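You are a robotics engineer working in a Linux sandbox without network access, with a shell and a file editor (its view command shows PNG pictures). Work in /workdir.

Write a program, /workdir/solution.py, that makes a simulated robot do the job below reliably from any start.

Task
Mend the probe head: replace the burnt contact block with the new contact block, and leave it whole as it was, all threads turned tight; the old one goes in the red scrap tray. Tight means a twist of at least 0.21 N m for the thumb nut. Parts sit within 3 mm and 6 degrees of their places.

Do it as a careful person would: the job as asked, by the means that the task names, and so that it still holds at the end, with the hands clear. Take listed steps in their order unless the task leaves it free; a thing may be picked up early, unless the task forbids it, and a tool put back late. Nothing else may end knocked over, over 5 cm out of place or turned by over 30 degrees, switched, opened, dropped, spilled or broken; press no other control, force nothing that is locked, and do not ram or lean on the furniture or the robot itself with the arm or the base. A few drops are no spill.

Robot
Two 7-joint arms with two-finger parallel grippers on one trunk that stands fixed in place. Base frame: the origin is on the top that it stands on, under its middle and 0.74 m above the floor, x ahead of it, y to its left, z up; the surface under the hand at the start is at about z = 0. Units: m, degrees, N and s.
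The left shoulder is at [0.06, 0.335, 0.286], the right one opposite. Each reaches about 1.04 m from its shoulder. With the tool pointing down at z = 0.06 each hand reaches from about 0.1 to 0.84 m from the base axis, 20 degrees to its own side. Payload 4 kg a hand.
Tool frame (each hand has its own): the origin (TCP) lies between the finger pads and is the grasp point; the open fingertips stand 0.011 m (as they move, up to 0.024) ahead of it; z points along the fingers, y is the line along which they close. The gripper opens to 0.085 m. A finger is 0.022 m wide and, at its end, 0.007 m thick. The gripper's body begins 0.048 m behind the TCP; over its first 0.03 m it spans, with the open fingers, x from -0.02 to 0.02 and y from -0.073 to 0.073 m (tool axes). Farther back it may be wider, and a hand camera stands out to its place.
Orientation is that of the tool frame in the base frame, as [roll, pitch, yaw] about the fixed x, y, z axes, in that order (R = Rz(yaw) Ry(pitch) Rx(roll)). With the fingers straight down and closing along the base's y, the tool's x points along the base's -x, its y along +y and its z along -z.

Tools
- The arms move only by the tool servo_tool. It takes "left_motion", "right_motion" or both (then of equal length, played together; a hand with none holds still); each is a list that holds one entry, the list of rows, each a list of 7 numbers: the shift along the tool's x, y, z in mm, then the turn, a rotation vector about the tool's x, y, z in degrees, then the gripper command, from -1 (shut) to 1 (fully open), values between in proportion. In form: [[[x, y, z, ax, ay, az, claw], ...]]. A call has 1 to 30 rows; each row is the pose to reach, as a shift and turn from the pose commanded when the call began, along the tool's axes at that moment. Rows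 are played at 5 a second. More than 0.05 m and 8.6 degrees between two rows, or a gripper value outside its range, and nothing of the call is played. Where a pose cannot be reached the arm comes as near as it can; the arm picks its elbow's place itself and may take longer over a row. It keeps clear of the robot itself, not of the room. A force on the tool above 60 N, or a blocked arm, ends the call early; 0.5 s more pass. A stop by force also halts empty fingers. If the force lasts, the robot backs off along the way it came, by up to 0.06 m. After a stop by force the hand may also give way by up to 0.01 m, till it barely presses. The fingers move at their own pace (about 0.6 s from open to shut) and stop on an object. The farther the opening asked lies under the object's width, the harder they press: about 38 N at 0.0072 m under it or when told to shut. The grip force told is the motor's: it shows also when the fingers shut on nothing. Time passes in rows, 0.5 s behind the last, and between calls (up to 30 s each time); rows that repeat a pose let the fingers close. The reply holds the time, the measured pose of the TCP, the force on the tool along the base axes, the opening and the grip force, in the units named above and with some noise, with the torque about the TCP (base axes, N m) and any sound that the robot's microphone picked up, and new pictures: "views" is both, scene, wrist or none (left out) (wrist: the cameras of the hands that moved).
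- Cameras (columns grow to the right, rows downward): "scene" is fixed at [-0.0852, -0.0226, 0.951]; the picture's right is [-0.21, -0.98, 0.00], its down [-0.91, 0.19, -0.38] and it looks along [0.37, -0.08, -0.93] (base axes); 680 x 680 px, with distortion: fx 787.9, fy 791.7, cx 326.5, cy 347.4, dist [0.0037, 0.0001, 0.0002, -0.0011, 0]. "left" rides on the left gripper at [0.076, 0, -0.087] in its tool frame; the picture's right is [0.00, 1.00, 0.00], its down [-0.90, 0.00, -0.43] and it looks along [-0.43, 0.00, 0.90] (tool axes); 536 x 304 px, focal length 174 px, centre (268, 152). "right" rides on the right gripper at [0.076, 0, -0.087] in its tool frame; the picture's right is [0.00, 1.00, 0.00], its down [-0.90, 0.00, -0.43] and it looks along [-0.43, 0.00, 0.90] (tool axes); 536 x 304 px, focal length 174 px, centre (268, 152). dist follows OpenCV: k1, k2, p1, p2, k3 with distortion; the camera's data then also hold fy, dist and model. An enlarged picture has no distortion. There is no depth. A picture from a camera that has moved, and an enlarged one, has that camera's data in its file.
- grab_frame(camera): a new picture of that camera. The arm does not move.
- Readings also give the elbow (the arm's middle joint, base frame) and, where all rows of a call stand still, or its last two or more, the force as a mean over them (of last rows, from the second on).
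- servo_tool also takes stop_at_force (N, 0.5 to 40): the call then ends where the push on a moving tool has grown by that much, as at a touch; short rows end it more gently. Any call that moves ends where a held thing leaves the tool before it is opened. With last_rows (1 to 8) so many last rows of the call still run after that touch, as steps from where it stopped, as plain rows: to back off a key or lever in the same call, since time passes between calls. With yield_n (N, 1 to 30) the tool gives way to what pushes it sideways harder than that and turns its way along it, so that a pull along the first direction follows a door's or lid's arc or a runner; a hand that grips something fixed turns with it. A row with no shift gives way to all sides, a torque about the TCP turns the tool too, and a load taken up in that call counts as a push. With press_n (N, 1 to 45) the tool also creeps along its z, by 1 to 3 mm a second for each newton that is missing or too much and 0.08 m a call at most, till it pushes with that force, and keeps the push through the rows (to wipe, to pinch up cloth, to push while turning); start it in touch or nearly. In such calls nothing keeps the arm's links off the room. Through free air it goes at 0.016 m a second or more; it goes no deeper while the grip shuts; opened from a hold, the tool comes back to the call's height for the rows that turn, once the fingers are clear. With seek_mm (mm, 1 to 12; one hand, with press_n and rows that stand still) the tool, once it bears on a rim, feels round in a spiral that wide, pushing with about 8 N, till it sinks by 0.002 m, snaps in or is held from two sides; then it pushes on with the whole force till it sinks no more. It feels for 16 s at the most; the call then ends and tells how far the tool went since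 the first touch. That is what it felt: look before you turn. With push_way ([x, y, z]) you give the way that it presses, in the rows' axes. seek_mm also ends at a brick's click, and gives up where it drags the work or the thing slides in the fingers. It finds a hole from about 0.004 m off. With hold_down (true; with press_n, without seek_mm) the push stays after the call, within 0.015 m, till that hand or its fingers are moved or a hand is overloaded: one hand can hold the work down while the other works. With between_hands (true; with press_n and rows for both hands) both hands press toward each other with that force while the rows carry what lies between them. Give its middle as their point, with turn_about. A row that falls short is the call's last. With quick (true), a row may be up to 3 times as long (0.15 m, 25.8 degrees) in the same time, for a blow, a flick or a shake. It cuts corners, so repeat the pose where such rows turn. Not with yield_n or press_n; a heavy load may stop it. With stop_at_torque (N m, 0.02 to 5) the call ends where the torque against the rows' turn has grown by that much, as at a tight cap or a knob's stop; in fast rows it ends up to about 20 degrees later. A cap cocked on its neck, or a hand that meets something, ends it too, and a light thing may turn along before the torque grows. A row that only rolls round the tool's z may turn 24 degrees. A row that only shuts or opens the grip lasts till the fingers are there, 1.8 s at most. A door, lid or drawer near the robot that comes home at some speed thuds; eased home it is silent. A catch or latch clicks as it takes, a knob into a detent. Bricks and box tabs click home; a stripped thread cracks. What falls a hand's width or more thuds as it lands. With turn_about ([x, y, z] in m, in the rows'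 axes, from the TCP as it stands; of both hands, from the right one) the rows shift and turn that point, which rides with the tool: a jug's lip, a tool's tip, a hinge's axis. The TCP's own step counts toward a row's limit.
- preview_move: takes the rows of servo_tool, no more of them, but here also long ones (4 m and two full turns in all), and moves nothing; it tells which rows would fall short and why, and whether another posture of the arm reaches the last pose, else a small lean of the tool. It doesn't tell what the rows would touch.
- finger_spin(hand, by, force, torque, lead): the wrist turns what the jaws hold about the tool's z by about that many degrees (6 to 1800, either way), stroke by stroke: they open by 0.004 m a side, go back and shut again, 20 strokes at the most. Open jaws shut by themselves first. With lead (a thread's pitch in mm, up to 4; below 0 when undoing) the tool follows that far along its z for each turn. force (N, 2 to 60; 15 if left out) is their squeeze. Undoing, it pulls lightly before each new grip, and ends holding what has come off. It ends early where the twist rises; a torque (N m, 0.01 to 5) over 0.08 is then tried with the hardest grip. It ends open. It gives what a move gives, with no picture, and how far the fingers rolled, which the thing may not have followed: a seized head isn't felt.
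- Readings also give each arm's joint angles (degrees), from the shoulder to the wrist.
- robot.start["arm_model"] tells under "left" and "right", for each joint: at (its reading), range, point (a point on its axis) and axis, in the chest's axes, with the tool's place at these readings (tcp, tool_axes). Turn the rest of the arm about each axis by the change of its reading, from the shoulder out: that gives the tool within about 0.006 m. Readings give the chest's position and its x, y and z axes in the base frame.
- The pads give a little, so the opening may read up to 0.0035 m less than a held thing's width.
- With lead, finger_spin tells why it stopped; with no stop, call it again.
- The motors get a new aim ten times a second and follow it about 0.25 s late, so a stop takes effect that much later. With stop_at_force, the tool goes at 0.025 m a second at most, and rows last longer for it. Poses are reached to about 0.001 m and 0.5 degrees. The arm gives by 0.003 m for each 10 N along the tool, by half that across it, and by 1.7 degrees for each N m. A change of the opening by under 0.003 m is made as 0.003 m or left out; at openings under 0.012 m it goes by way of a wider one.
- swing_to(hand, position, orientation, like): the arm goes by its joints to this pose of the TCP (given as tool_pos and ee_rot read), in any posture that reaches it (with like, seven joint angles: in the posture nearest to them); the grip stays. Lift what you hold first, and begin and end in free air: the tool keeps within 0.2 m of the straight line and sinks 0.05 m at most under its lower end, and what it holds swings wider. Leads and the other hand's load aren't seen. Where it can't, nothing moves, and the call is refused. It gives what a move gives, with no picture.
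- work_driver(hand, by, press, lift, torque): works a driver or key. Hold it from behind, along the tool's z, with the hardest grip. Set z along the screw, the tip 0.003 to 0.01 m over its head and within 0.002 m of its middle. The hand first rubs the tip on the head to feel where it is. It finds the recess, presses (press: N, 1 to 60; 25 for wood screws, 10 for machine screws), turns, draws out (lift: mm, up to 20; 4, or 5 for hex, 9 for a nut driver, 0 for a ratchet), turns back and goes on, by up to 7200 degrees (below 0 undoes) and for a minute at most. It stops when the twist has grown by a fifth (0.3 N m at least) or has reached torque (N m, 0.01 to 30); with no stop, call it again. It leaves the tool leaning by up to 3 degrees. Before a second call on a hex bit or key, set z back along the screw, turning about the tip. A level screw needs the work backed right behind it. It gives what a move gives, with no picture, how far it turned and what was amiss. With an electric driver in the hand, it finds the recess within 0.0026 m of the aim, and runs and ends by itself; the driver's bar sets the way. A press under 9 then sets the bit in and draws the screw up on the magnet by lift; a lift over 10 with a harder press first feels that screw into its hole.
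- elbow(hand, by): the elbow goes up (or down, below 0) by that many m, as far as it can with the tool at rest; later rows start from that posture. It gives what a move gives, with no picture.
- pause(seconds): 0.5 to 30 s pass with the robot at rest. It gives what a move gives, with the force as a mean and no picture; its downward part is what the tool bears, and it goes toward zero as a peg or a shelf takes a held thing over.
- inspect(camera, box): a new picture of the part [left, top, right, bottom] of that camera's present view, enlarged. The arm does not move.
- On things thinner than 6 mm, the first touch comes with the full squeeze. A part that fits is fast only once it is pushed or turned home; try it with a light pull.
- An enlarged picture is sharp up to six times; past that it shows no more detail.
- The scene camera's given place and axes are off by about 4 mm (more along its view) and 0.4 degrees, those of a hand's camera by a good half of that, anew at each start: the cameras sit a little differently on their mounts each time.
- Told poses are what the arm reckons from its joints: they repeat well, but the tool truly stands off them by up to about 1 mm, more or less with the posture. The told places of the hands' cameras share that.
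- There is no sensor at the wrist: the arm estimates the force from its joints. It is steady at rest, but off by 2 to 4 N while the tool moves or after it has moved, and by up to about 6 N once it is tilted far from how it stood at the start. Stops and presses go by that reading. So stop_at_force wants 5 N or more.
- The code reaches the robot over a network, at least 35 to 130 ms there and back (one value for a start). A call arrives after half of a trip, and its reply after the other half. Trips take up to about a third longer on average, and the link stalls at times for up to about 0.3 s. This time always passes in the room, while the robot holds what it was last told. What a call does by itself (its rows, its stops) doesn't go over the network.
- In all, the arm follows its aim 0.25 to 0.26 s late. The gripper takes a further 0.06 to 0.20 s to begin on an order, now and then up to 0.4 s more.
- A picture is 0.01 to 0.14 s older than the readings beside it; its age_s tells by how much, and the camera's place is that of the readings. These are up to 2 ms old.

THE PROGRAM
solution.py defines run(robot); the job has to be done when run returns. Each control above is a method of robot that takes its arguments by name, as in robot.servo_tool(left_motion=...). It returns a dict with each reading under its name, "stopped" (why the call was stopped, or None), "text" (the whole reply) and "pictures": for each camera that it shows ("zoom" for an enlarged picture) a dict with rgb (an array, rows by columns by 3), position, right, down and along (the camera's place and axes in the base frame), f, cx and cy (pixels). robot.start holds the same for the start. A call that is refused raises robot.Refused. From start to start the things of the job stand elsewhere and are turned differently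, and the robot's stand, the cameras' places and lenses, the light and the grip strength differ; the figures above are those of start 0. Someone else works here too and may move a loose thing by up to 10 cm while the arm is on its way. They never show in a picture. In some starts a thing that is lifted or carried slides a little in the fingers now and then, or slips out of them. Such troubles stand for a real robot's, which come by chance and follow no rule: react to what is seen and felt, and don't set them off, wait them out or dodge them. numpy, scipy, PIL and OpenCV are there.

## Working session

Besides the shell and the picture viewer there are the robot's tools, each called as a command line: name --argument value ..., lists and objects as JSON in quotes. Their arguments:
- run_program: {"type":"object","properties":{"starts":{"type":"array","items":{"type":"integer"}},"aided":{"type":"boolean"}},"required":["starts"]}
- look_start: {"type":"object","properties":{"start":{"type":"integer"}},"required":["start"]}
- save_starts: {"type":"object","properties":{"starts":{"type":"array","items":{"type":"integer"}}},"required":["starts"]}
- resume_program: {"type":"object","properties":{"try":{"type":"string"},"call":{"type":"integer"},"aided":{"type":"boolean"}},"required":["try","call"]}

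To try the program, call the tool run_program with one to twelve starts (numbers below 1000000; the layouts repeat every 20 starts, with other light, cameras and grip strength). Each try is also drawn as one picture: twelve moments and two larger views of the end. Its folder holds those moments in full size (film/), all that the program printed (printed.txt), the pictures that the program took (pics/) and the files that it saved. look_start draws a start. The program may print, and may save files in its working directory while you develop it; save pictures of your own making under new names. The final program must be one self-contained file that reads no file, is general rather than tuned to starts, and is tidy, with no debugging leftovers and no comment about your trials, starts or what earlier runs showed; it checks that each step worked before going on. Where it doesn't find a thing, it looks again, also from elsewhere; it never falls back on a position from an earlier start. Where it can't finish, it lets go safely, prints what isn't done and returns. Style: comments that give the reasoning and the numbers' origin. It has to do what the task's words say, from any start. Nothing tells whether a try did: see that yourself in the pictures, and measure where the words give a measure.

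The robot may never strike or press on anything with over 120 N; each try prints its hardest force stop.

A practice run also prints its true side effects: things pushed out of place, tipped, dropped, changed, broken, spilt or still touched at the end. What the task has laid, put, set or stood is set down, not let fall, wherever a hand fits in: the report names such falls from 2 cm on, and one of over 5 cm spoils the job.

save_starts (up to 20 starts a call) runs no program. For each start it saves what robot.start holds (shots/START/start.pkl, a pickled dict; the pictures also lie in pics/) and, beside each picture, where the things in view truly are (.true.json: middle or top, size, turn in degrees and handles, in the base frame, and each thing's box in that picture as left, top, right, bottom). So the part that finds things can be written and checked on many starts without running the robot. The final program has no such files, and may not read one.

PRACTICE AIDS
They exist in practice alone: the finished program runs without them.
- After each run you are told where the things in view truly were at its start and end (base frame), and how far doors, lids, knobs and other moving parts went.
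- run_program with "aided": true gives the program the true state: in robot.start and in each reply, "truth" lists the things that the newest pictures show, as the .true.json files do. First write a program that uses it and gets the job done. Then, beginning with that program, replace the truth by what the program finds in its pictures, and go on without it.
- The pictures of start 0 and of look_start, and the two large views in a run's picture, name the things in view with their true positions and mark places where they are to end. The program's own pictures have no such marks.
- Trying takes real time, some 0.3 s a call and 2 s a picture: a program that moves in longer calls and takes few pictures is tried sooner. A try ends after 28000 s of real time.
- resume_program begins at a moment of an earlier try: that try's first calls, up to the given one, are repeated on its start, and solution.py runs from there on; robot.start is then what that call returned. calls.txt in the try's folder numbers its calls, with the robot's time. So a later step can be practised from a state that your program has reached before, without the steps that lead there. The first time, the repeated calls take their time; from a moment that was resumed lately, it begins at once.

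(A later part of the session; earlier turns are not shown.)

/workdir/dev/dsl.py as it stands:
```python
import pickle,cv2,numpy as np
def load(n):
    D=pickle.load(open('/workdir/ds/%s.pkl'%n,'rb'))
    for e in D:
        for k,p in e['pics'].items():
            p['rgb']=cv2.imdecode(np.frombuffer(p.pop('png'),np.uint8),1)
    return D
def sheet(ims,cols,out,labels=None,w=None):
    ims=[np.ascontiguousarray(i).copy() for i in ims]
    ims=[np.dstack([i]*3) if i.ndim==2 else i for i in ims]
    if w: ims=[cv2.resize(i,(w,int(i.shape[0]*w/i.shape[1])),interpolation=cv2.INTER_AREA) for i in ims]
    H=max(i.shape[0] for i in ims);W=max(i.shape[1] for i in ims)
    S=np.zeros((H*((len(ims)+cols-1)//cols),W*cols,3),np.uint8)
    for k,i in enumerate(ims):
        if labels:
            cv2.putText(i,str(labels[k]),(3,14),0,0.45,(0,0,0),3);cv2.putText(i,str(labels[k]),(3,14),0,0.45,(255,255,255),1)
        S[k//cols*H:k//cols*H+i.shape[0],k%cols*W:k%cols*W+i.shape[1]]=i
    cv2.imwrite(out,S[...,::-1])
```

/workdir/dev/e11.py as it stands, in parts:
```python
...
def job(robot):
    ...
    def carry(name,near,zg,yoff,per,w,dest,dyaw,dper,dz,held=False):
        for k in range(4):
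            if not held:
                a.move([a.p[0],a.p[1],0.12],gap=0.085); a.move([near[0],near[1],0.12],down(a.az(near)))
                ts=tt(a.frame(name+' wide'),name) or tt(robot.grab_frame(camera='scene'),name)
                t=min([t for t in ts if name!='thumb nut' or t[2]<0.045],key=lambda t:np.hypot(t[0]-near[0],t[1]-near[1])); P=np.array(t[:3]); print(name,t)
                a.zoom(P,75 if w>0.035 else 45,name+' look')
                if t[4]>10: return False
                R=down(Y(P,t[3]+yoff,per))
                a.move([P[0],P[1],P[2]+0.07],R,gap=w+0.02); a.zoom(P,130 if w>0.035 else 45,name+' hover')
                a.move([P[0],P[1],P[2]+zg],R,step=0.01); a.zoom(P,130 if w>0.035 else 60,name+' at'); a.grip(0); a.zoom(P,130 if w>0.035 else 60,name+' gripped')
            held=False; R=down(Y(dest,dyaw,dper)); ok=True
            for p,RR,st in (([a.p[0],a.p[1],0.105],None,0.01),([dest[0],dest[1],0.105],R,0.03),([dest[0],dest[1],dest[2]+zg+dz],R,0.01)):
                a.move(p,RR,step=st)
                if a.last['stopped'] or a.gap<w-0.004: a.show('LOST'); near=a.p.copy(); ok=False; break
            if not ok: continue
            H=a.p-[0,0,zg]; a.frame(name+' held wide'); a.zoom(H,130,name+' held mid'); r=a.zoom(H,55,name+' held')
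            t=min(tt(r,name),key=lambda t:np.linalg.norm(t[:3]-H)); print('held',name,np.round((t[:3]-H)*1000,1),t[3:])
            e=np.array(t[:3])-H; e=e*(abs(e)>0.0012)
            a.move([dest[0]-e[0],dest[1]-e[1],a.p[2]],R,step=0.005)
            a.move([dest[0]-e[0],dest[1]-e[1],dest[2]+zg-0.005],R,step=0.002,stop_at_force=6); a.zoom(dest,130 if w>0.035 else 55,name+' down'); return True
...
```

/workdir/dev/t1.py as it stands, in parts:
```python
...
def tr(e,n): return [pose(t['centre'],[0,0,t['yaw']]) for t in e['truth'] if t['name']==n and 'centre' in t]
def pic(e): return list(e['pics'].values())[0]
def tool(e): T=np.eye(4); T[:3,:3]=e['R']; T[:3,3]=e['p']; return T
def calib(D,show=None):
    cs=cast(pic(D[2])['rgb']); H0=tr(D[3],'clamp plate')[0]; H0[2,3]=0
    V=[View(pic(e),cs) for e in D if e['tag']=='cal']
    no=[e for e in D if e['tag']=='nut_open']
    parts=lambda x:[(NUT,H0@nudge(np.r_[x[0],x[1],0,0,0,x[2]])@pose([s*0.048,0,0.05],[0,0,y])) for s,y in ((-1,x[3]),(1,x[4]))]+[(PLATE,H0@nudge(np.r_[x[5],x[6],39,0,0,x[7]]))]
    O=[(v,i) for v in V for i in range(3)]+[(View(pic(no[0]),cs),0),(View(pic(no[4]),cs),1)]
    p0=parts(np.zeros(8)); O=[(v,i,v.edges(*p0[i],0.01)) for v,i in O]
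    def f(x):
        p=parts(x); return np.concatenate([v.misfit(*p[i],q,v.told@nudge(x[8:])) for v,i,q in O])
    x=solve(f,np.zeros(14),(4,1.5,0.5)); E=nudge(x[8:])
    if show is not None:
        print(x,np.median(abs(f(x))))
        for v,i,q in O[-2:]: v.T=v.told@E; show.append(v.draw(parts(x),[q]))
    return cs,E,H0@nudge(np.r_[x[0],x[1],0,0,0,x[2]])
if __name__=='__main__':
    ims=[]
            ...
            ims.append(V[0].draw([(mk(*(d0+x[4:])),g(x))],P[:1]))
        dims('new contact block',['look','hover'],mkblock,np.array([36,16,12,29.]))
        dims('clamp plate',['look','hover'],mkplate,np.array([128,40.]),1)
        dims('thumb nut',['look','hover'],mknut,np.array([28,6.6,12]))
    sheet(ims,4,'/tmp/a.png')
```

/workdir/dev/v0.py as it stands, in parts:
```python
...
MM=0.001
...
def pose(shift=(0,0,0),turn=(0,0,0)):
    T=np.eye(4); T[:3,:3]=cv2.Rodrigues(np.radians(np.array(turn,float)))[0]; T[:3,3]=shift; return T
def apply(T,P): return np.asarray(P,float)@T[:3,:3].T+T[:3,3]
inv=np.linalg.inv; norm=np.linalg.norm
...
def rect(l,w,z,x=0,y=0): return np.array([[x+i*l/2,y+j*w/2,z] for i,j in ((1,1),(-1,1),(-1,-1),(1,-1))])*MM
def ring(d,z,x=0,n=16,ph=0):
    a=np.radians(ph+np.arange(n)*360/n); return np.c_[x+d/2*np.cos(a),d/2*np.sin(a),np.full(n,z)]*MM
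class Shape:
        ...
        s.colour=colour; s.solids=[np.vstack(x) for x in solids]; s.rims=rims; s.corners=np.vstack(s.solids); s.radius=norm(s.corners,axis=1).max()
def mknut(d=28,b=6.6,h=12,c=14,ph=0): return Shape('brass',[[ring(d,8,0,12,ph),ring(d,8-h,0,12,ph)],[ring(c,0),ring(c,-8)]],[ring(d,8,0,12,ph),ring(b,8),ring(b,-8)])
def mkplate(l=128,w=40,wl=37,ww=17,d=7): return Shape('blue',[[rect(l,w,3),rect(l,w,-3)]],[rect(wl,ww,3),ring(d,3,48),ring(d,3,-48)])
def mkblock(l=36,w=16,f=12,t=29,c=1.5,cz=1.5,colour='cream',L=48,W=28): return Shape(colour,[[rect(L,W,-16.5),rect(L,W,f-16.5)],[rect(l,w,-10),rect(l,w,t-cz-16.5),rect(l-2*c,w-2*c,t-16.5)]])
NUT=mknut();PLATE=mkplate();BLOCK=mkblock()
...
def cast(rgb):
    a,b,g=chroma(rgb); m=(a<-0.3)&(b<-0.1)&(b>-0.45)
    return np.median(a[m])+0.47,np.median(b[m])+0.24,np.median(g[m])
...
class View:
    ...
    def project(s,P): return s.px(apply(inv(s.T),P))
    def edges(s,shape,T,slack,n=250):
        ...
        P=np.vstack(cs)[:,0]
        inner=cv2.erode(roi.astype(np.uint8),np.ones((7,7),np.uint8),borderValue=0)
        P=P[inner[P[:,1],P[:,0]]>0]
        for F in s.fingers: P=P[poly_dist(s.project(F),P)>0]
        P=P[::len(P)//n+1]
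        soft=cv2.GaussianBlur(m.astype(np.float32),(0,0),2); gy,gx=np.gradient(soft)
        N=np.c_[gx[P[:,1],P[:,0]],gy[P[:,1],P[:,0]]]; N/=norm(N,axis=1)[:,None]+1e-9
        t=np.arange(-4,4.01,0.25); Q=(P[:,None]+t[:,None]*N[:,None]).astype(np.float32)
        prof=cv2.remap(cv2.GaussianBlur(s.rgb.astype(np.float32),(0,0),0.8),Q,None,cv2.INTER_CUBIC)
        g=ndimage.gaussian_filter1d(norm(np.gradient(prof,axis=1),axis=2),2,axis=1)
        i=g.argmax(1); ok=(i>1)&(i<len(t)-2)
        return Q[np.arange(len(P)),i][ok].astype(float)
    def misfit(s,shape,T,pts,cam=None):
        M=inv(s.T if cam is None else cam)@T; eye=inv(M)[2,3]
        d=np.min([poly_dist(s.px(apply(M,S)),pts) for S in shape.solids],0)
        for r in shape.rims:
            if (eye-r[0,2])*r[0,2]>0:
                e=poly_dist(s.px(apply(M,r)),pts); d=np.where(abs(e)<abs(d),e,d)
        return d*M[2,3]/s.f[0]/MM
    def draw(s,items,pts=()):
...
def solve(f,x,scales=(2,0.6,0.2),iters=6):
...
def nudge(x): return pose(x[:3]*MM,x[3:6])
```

View /tmp/a.png

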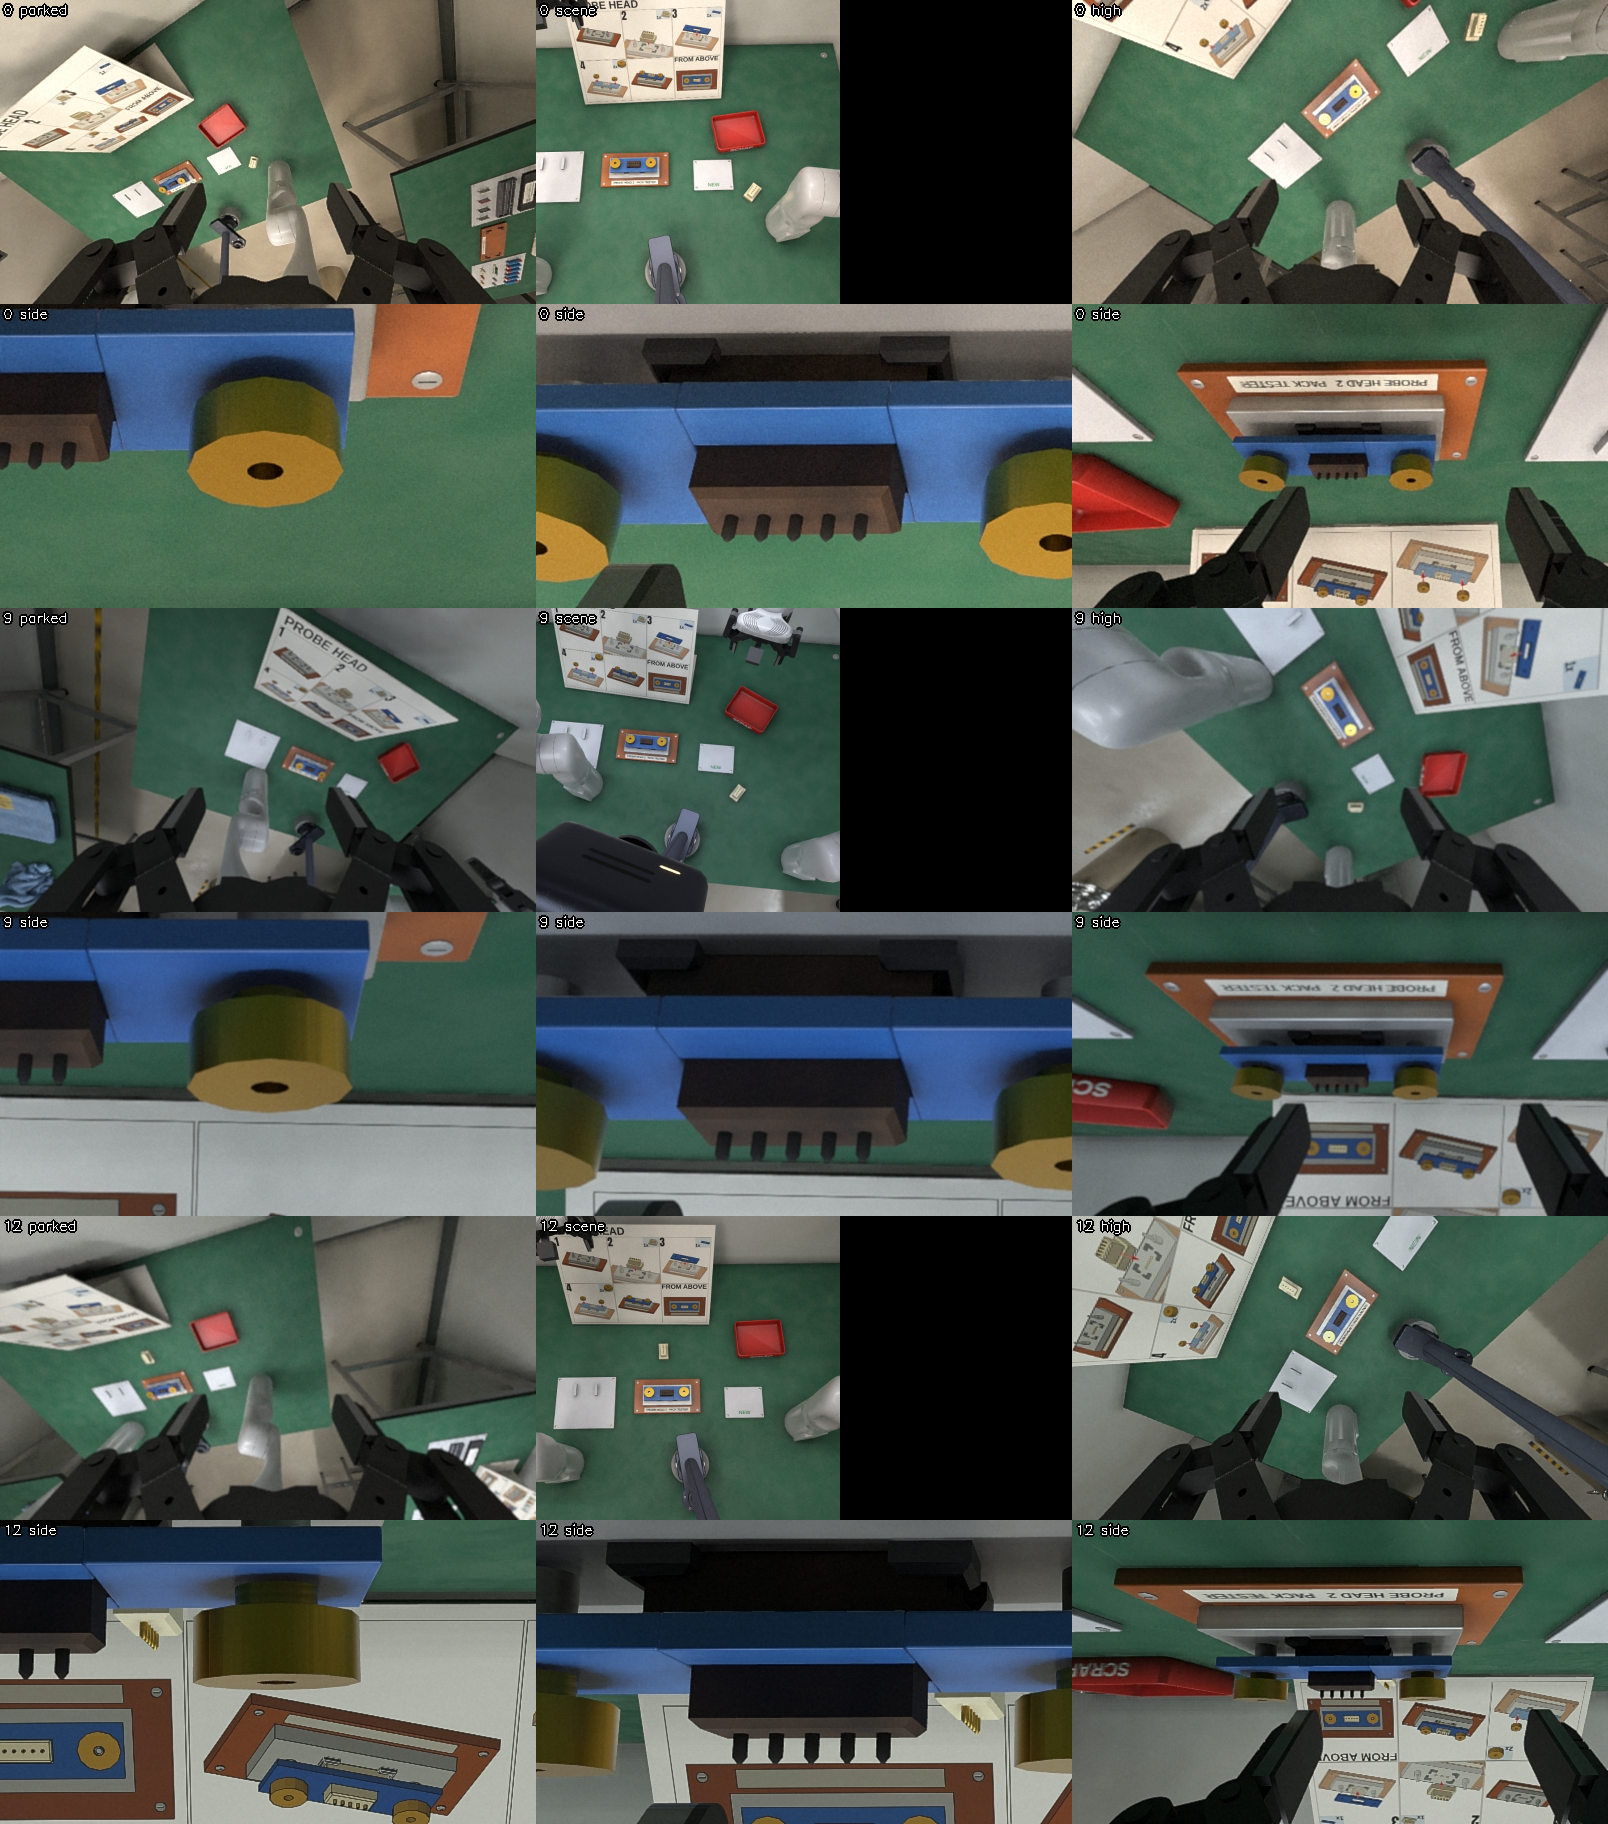

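```bash
cd /workdir/dev; cat > t2.py <<'E'
from t1 import *
NUT=mknut(h=11)
def cal17(D,verbose=False):
    cs=cast(pic([e for e in D if e['tag']=='high'][0])['rgb']); H0=tr(D[0],'clamp plate')[0]; H0[2,3]=0
    O=[]
    for e in [e for e in D if e['tag'] in('nut','head')]:
        v=View(pic(e),cs)
        for s in (-1,1):
            T=H0@pose([s*0.048,0,0.05]); u=v.project(apply(T,NUT.corners))
            if (u<4).any() or (u>[532,300]).any(): continue
            q=v.edges(NUT,T,0.01)
            if len(q)<40: continue
            y=solve(lambda y:v.misfit(NUT,T@nudge(np.r_[y[:3],0,0,0]),q),np.zeros(3),(6,2,0.6,0.2)); T=T@nudge(np.r_[y[:3],0,0,0])
            if np.mean(abs(v.misfit(NUT,T,q))<0.3)<0.7: continue
            O.append((v.told,s,apply(inv(v.told)@T,[0,0,0.008]),e['tag']))
    def f(x):
        r=[]
        for C,s,Q,_ in O:
            P=apply(inv(C@nudge(x[3:9]))@H0@nudge(np.r_[x[0],x[1],0,0,0,x[2]]),[s*0.048,0,0.058]); k=1+x[9]/100 if len(x)>9 else 1
            n=P[:2]/P[2]*k+(x[10:12]/174 if len(x)>10 else 0)
            r.append([*((n-Q[:2]/Q[2])*P[2]/MM),(P[2]/k-Q[2])/MM])
        return np.array(r)
    for n in (9,12,10):
        r=optimize.least_squares(lambda x:f(x)[:,:2].ravel(),np.zeros(n),loss='soft_l1',f_scale=0.3); x=r.x; e=f(x)
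        if verbose: print(len(O),x,'rms',e[:,:2].std().round(3),'depth',np.median(e[[o[3]=='nut' for o in O],2][:6]).round(2),np.median(e[[o[3]=='nut' for o in O],2][6:]).round(2)); print('     sd',np.sqrt(np.diag(inv(r.jac.T@r.jac)))*0.15)
    return cs,nudge(x[3:9]),1+x[9]/100,H0@nudge(np.r_[x[0],x[1],0,0,0,x[2]])
if __name__=='__main__':
  for n in (0,9,12): cal17(load('017_start%d'%n),True)
E
python3 t2.py
```

```text
41 [-0.42  0.02  0.46  2.44 -0.71 -3.28  0.08 -0.23 -0.13] rms 0.106 depth 2.11 0.57
     sd [0.03 0.03 0.04 0.11 0.1  0.09 0.03 0.03 0.03]
41 [-0.42  0.02  0.46  2.43 -0.75 -3.02  0.26 -0.26 -0.13 -0.14 -0.08 -0.59] rms 0.101 depth 2.28 0.48
     sd [0.03 0.03 0.04 0.11 0.11 0.37 0.12 0.08 0.03 0.2  0.24 0.38]
41 [-0.42  0.02  0.46  2.44 -0.71 -3.14  0.08 -0.23 -0.13 -0.08] rms 0.106 depth 2.16 0.55
     sd [0.03 0.03 0.04 0.11 0.1  0.37 0.03 0.03 0.03 0.2 ]
45 [-0.36 -0.11 -0.33  0.61  0.34  1.98  0.14  0.01 -0.01] rms 0.163 depth 2.7 0.92
     sd [0.03 0.03 0.04 0.12 0.1  0.09 0.03 0.03 0.03]
45 [-0.36 -0.11 -0.33  0.66  0.35  1.2   0.17  0.08 -0.    0.46  0.26 -0.09] rms 0.156 depth 2.41 1.02
     sd [0.03 0.03 0.04 0.12 0.11 0.35 0.09 0.07 0.03 0.2  0.23 0.29]
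45 [-0.36 -0.11 -0.33  0.63  0.36  1.24  0.15  0.01 -0.01  0.44] rms 0.158 depth 2.4 1.01
     sd [0.03 0.03 0.04 0.11 0.1  0.34 0.03 0.03 0.03 0.2 ]
40 [-0.1   0.56  0.12 -1.1   2.16  0.5   0.09 -0.03  0.05] rms 0.111 depth 1.34 0.58
     sd [0.03 0.03 0.04 0.11 0.11 0.08 0.03 0.03 0.03]
40 [-0.1   0.56  0.12 -1.07  2.16  0.7   0.08  0.02  0.05 -0.11  0.18  0.04] rms 0.11 depth 1.4 0.55
     sd [0.03 0.03 0.04 0.12 0.11 0.36 0.09 0.07 0.03 0.2  0.23 0.31]
40 [-0.1   0.56  0.12 -1.09  2.16  0.68  0.09 -0.03  0.05 -0.1 ] rms 0.111 depth 1.41 0.56
     sd [0.03 0.03 0.04 0.11 0.11 0.35 0.03 0.03 0.03 0.2 ]
```

```bash
cd /workdir/dev; sed -i 's/prof=cv2.remap(cv2.GaussianBlur(s.rgb.astype(np.float32),(0,0),0.8)/prof=cv2.remap(cv2.GaussianBlur(s.rgb.astype(np.float32)**2.2,(0,0),0.8)/; s/b=6.6,h=12/b=6.6,h=11/' v0.py; python3 t2.py | awk 'NR%6==1'; cat > t3.py <<'E'
from t2 import *
ims=[]
for n in (9,12):
    D=load('017_start%d'%n); cs,E,k,H=cal17(D)
    B=mkblock(t=28); pins=Shape('x',[[ring(2.6,11.5,x),ring(2.6,15,x),ring(0.8,16.5,x)] for x in (-12,-6,0,6,12)])
    base=Shape('x',[[rect(180,100,0),rect(180,100,8)],[rect(136,56,8),rect(136,56,24)]])
    for e in [e for e in D if e['tag']=='side'][:3]+[e for e in D if e['tag']=='head'][:1]:
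        v=View(pic(e),cs,E); ims.append(cv2.resize(v.draw([(B,H@pose([0,0,0.0405])),(pins,H@pose([0,0,0.0405])),(base,H),(PLATE,H@pose([0,0,0.039]))]+[(NUT,H@pose([s*.048,0,.05])) for s in (-1,1)]),None,fx=1.6,fy=1.6))
sheet(ims,2,'/tmp/a.png')
E
python3 t3.py
```

```text
42 [-0.41  0.01  0.46  2.49 -0.8  -3.27  0.07 -0.24 -0.12] rms 0.089 depth 1.42 0.6
46 [-0.37 -0.11 -0.32  0.65  0.25  2.06  0.13 -0.   -0.02] rms 0.154 depth 1.31 0.58
40 [-0.09  0.56  0.14 -1.1   2.15  0.5   0.09 -0.03  0.03] rms 0.107 depth 1.02 0.59
```

View /tmp/a.png

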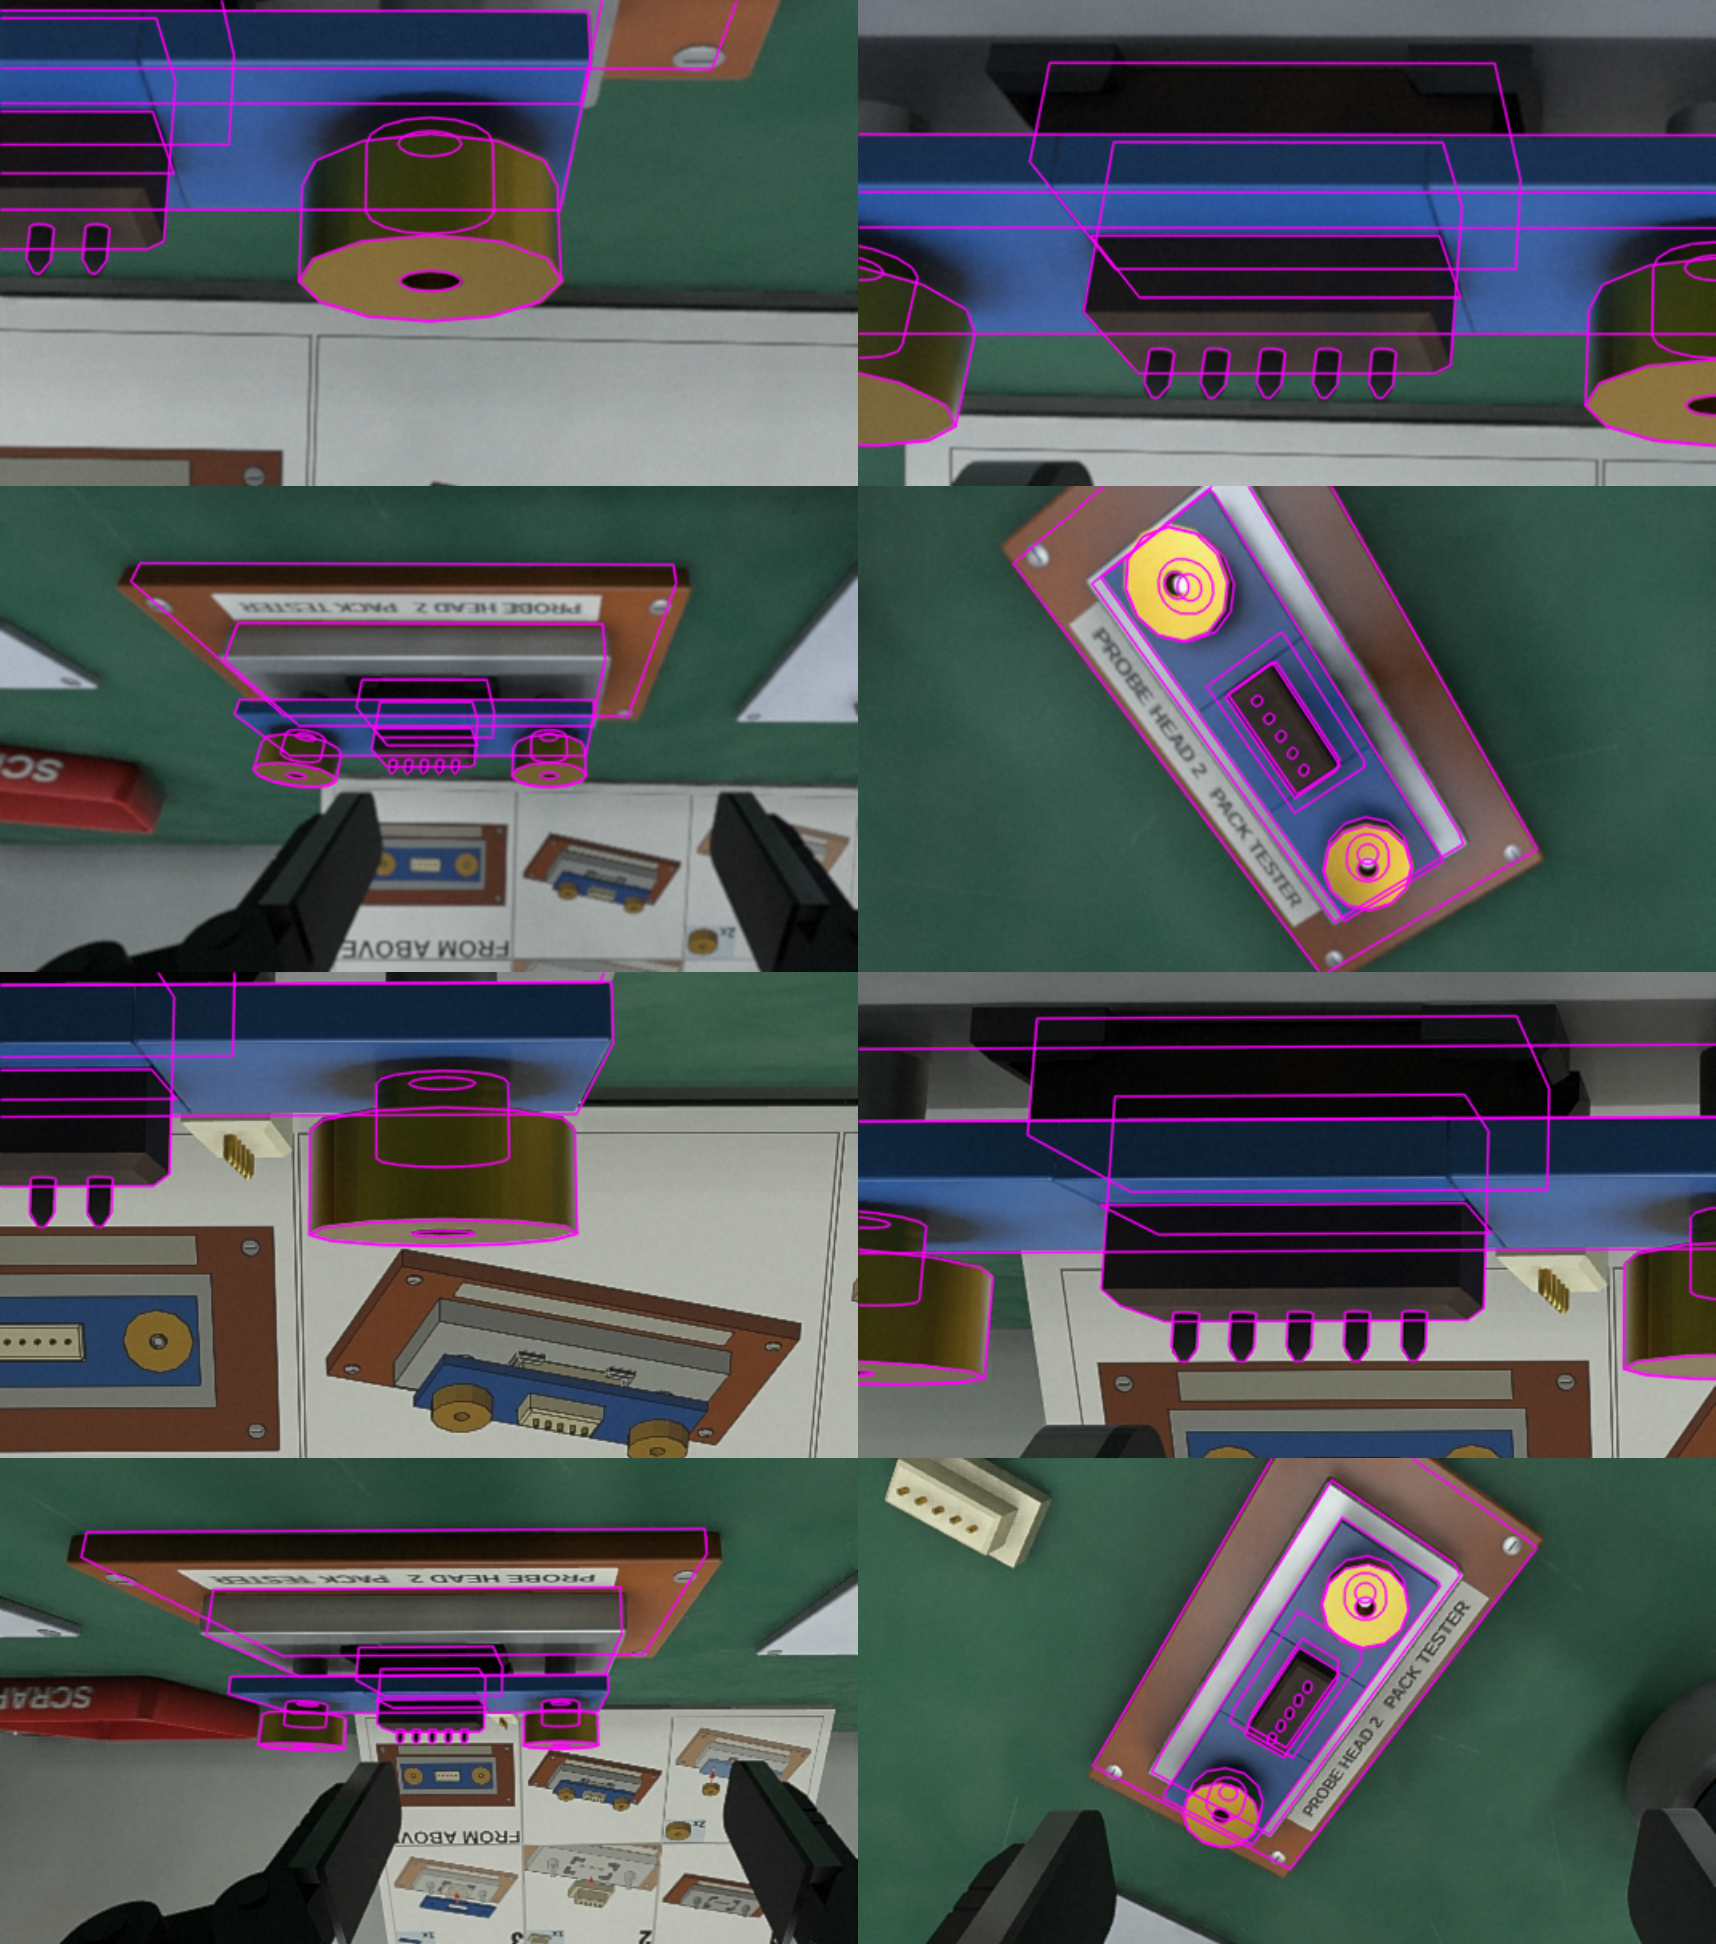

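```bash
cd /workdir/dev; sed -i 's/f=12,t=29/f=12,t=28/; s/mknut(d=28,/mknut(d=28.1,/' v0.py; cat > t4.py <<'E'
from t1 import *
def cal16(D):
    cs=cast(pic(D[2])['rgb']); H0=tr(D[0],'clamp plate')[0]; H0[2,3]=0
    O=[]
    for e in [e for e in D if e['tag'] in('cal',)]+[D[9]]+[[e for e in D if e['tag']=='thumb nut held wide'][0]][:0]+[D[[e['tag'] for e in D].index('thumb nut put')+1]]:
        v=View(pic(e),cs)
        for s in (-1,1):
            T=H0@pose([s*0.048,0,0.05]); u=v.project(T[:3,3])
            if (u<4).any() or (u>[532,300]).any(): continue
            q=v.edges(NUT,T,0.01)
            if len(q)<40: continue
            y=solve(lambda y:v.misfit(NUT,T@nudge(np.r_[y[:3],0,0,0]),q),np.zeros(3),(6,2,0.6,0.2)); T=T@nudge(np.r_[y[:3],0,0,0])
            if np.mean(abs(v.misfit(NUT,T,q))<0.3)<0.6: continue
            O.append((v.told,s,apply(inv(v.told)@T,[0,0,0.008])))
    def f(x):
        r=[]
        for C,s,Q in O:
            P=apply(inv(C@nudge(x[3:9]))@H0@nudge(np.r_[x[0],x[1],0,0,0,x[2]]),[s*0.048,0,0.058])
            r+=[*((P[:2]/P[2]-Q[:2]/Q[2])*P[2]/MM),0.3*(P[2]-Q[2])/MM]
        return np.array(r)
    x=optimize.least_squares(f,np.zeros(9),loss='soft_l1',f_scale=0.3).x; print(len(O),x,f(x).std())
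    return cs,nudge(x[3:9]),H0@nudge(np.r_[x[0],x[1],0,0,0,x[2]])
def fingers(T,gap):
    g=gap/MM/2
    return [apply(T,np.vstack(F)*[1,s,1]) for s in (-1,1) for F in ([rect(24,14,24,0,g+6.3),rect(24,14,-15,0,g+6.3)],[rect(40,30,2,0,g+19),rect(40,60,-60,0,g+34)])]
if __name__=='__main__':
  ims=[]
  for n in (0,4,5,10):
    D=load('016_start%d'%n); cs,E,H=cal16(D)
    for e in D:
        for name,sh,zg,tags in (('thumb nut',NUT,0.018,['held']),('new contact block',BLOCK,0.0225,['held','held mid']),('clamp plate',PLATE,0.02,['held mid','held wide'])):
            if e['tag'] in [name+' '+t for t in tags]:
                v=View(pic(e),cs,E); v.fingers=fingers(tool(e),e['gap']); T=tool(e)@pose([0,0,zg],[180,0,0]); q=v.edges(sh,T,0.012)
                best=None
                for yw in ((0,10,20) if sh is NUT else (0,)):
                    y=solve(lambda y:np.r_[v.misfit(sh,T@nudge(y),q)],np.r_[0,0,0,0,0,yw],(5,2,0.6,0.2)); sc=np.mean(abs(v.misfit(sh,T@nudge(y),q))<0.25)
                    if best is None or sc>best[0]: best=sc,y
                T=T@nudge(best[1]); t=min([t for t in e['truth'] if t['name']==name and 'centre' in t],key=lambda t:norm(t['centre']-T[:3,3]))
                print(n,e['tag'][-18:],round(best[0],2),best[1],'err',tool(e)[:3,:3].T@(T[:3,3]-t['centre'])/MM,t['tilt'])
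                if n in (4,10): ims.append(v.draw([(sh,T)],[q]))
  sheet(ims,4,'/tmp/a.png')
E
python3 t4.py
```

```text
8 [-0.44  0.02  0.49  2.16 -0.9  -3.03  0.06 -0.15 -0.12] 0.09104796169598545
0 thumb nut held 0.97 [ 0.12  0.16 -0.25  0.14 -0.16  7.28] err [ 0.36 -0.1  -0.25] 0
0 thumb nut held 0.97 [-1.41  0.1  -3.05 -0.19 -0.46  9.26] err [ 0.44 -0.07  0.46] 1
0 mp plate held wide 0.84 [-0.89 -0.1  -0.4   0.11  0.28  0.05] err [-1.54 -0.28  0.5 ] 1
0 amp plate held mid 0.92 [-1.09 -0.14 -0.44 -0.13  0.36  0.  ] err [-1.55  0.75  0.54] 1
8 [ 0.23 -0.04  0.36  0.4  -0.96 -0.97 -0.18 -0.11 -0.06] 0.06692135614519737
4 thumb nut held 0.97 [-0.47 -0.03  0.74  0.11  0.53 -7.42] err [ 0.44  0.52 -0.94] 0
4 thumb nut held 0.98 [ 0.09 -0.04  1.21  0.39  0.04 11.33] err [-0.2  -0.02 -0.61] 0
4 mp plate held wide 0.83 [-1.12  0.06 -0.26 -0.03 -0.41  0.3 ] err [-1.11 -0.11 -0.44] 1
4 amp plate held mid 0.99 [-1.15  0.03 -0.46  0.61 -0.34  0.37] err [-1.15 -0.08  0.76] 1
4 act block held mid 0.49 [ -2.66   1.32 -19.15   3.18 -45.21  -3.21] err [-2.48 -1.   14.95] 0
4 contact block held 0.54 [  7.89   3.76 -26.84 -32.25   9.99   2.12] err [ 8.07 -3.43 22.64] 0
4 mp plate held wide 0.68 [ 0.89  0.34  3.27 -0.2  -2.61  0.06] err [ 0.06 -0.4  -3.47] 0
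4 amp plate held mid 0.88 [-0.48 -0.04 -0.7   0.04  0.06  0.05] err [-1.31 -0.02  0.5 ] 0
4 thumb nut held 0.88 [-0.93  0.01 -4.73 -0.09  0.27  7.41] err [-0.01 -0.15 -0.27] 1
4 thumb nut held 0.96 [-1.47 -0.21 -4.58 -0.22  0.35 -7.52] err [ 0.25 -0.15 -0.01] 0
8 [-0.75  0.76  0.03 -0.4  -0.41 -3.54 -0.17  0.22  0.01] 0.061732578059132515
5 thumb nut held 0.96 [ 0.41 -0.13 -2.06  0.17  0.5   7.38] err [ 0.29  0.3  -0.34] 0
5 thumb nut held 0.97 [-1.67 -0.19  0.84  0.53 -0.03 -8.63] err [ 0.31  0.79 -0.35] 1
5 mp plate held wide 0.89 [ 0.34 -0.27 -0.22 -0.76  0.2  -0.06] err [0.34 0.8  0.12] 0
5 amp plate held mid 0.95 [ 0.28 -0.26 -0.48 -0.64  0.35 -0.02] err [0.27 0.79 0.38] 0
5 act block held mid 0.6 [ -0.77   1.42 -18.1    2.54 -52.43  -4.17] err [-0.15 -0.82 17.3 ] 0
5 contact block held 0.53 [25.51 -0.89  0.02  4.93  0.53 -0.18] err [26.13  1.48 -0.82] 0
5 mp plate held wide 0.65 [ 1.23  0.23  3.08  0.27 -3.43 -0.33] err [ 0.52  0.77 -3.89] 1
5 amp plate held mid 0.95 [ 0.49 -0.02 -2.16 -0.07  0.89 -0.11] err [-0.22  1.02  1.36] 1
5 thumb nut held 0.92 [ 0.28 -0.51 -6.92 -7.05  0.92  2.25] err [-0.24  0.44 -0.29] 7
5 thumb nut held 0.94 [-1.09  0.25 -6.89 -0.35  0.34  7.37] err [-0.33  0.49  0.39] 1
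8 [ 0.15  0.02  0.09  0.76 -2.8  -1.53 -0.22  0.04 -0.01] 0.12350674705591727
10 thumb nut held 0.95 [ 0.28  0.14  0.18  0.32 -0.19  7.14] err [-0.19  0.35 -0.48] 0
10 thumb nut held 0.95 [-0.   -0.12 -0.19  0.   -0.16  6.1 ] err [-0.41  0.15 -0.51] 0
10 mp plate held wide 0.93 [-0.53  0.21 -0.39  0.26 -0.65 -0.33] err [-1.23 -0.19  0.59] 1
10 amp plate held mid 0.98 [-0.53  0.34 -0.6   0.54 -0.55 -0.32] err [-1.23 -0.32  0.8 ] 1
10 act block held mid 0.59 [  0.64   2.15 -17.79   3.96 -52.85  -4.62] err [-0.83 -1.52 17.19] 1
10 contact block held 0.82 [25.35  0.7   0.92 -4.9  -0.82 -0.18] err [23.89 -1.08 -1.52] 1
10 mp plate held wide 0.67 [ 0.05  0.19  2.6  -0.11 -2.17 -0.17] err [ 0.79 -0.35 -2.7 ] 0
10 amp plate held mid 0.94 [-1.68 -0.27 -0.95 -0.05 -0.06 -0.2 ] err [-0.94  0.11  0.85] 0
10 thumb nut held 0.91 [-0.73 -0.21  1.67  0.16  0.87 22.26] err [ 0.29 -0.83  0.22] 1
10 thumb nut held 0.94 [-0.52 -0.15  0.91  0.07  0.58 -7.88] err [ 0.27 -0.73  0.39] 0
```

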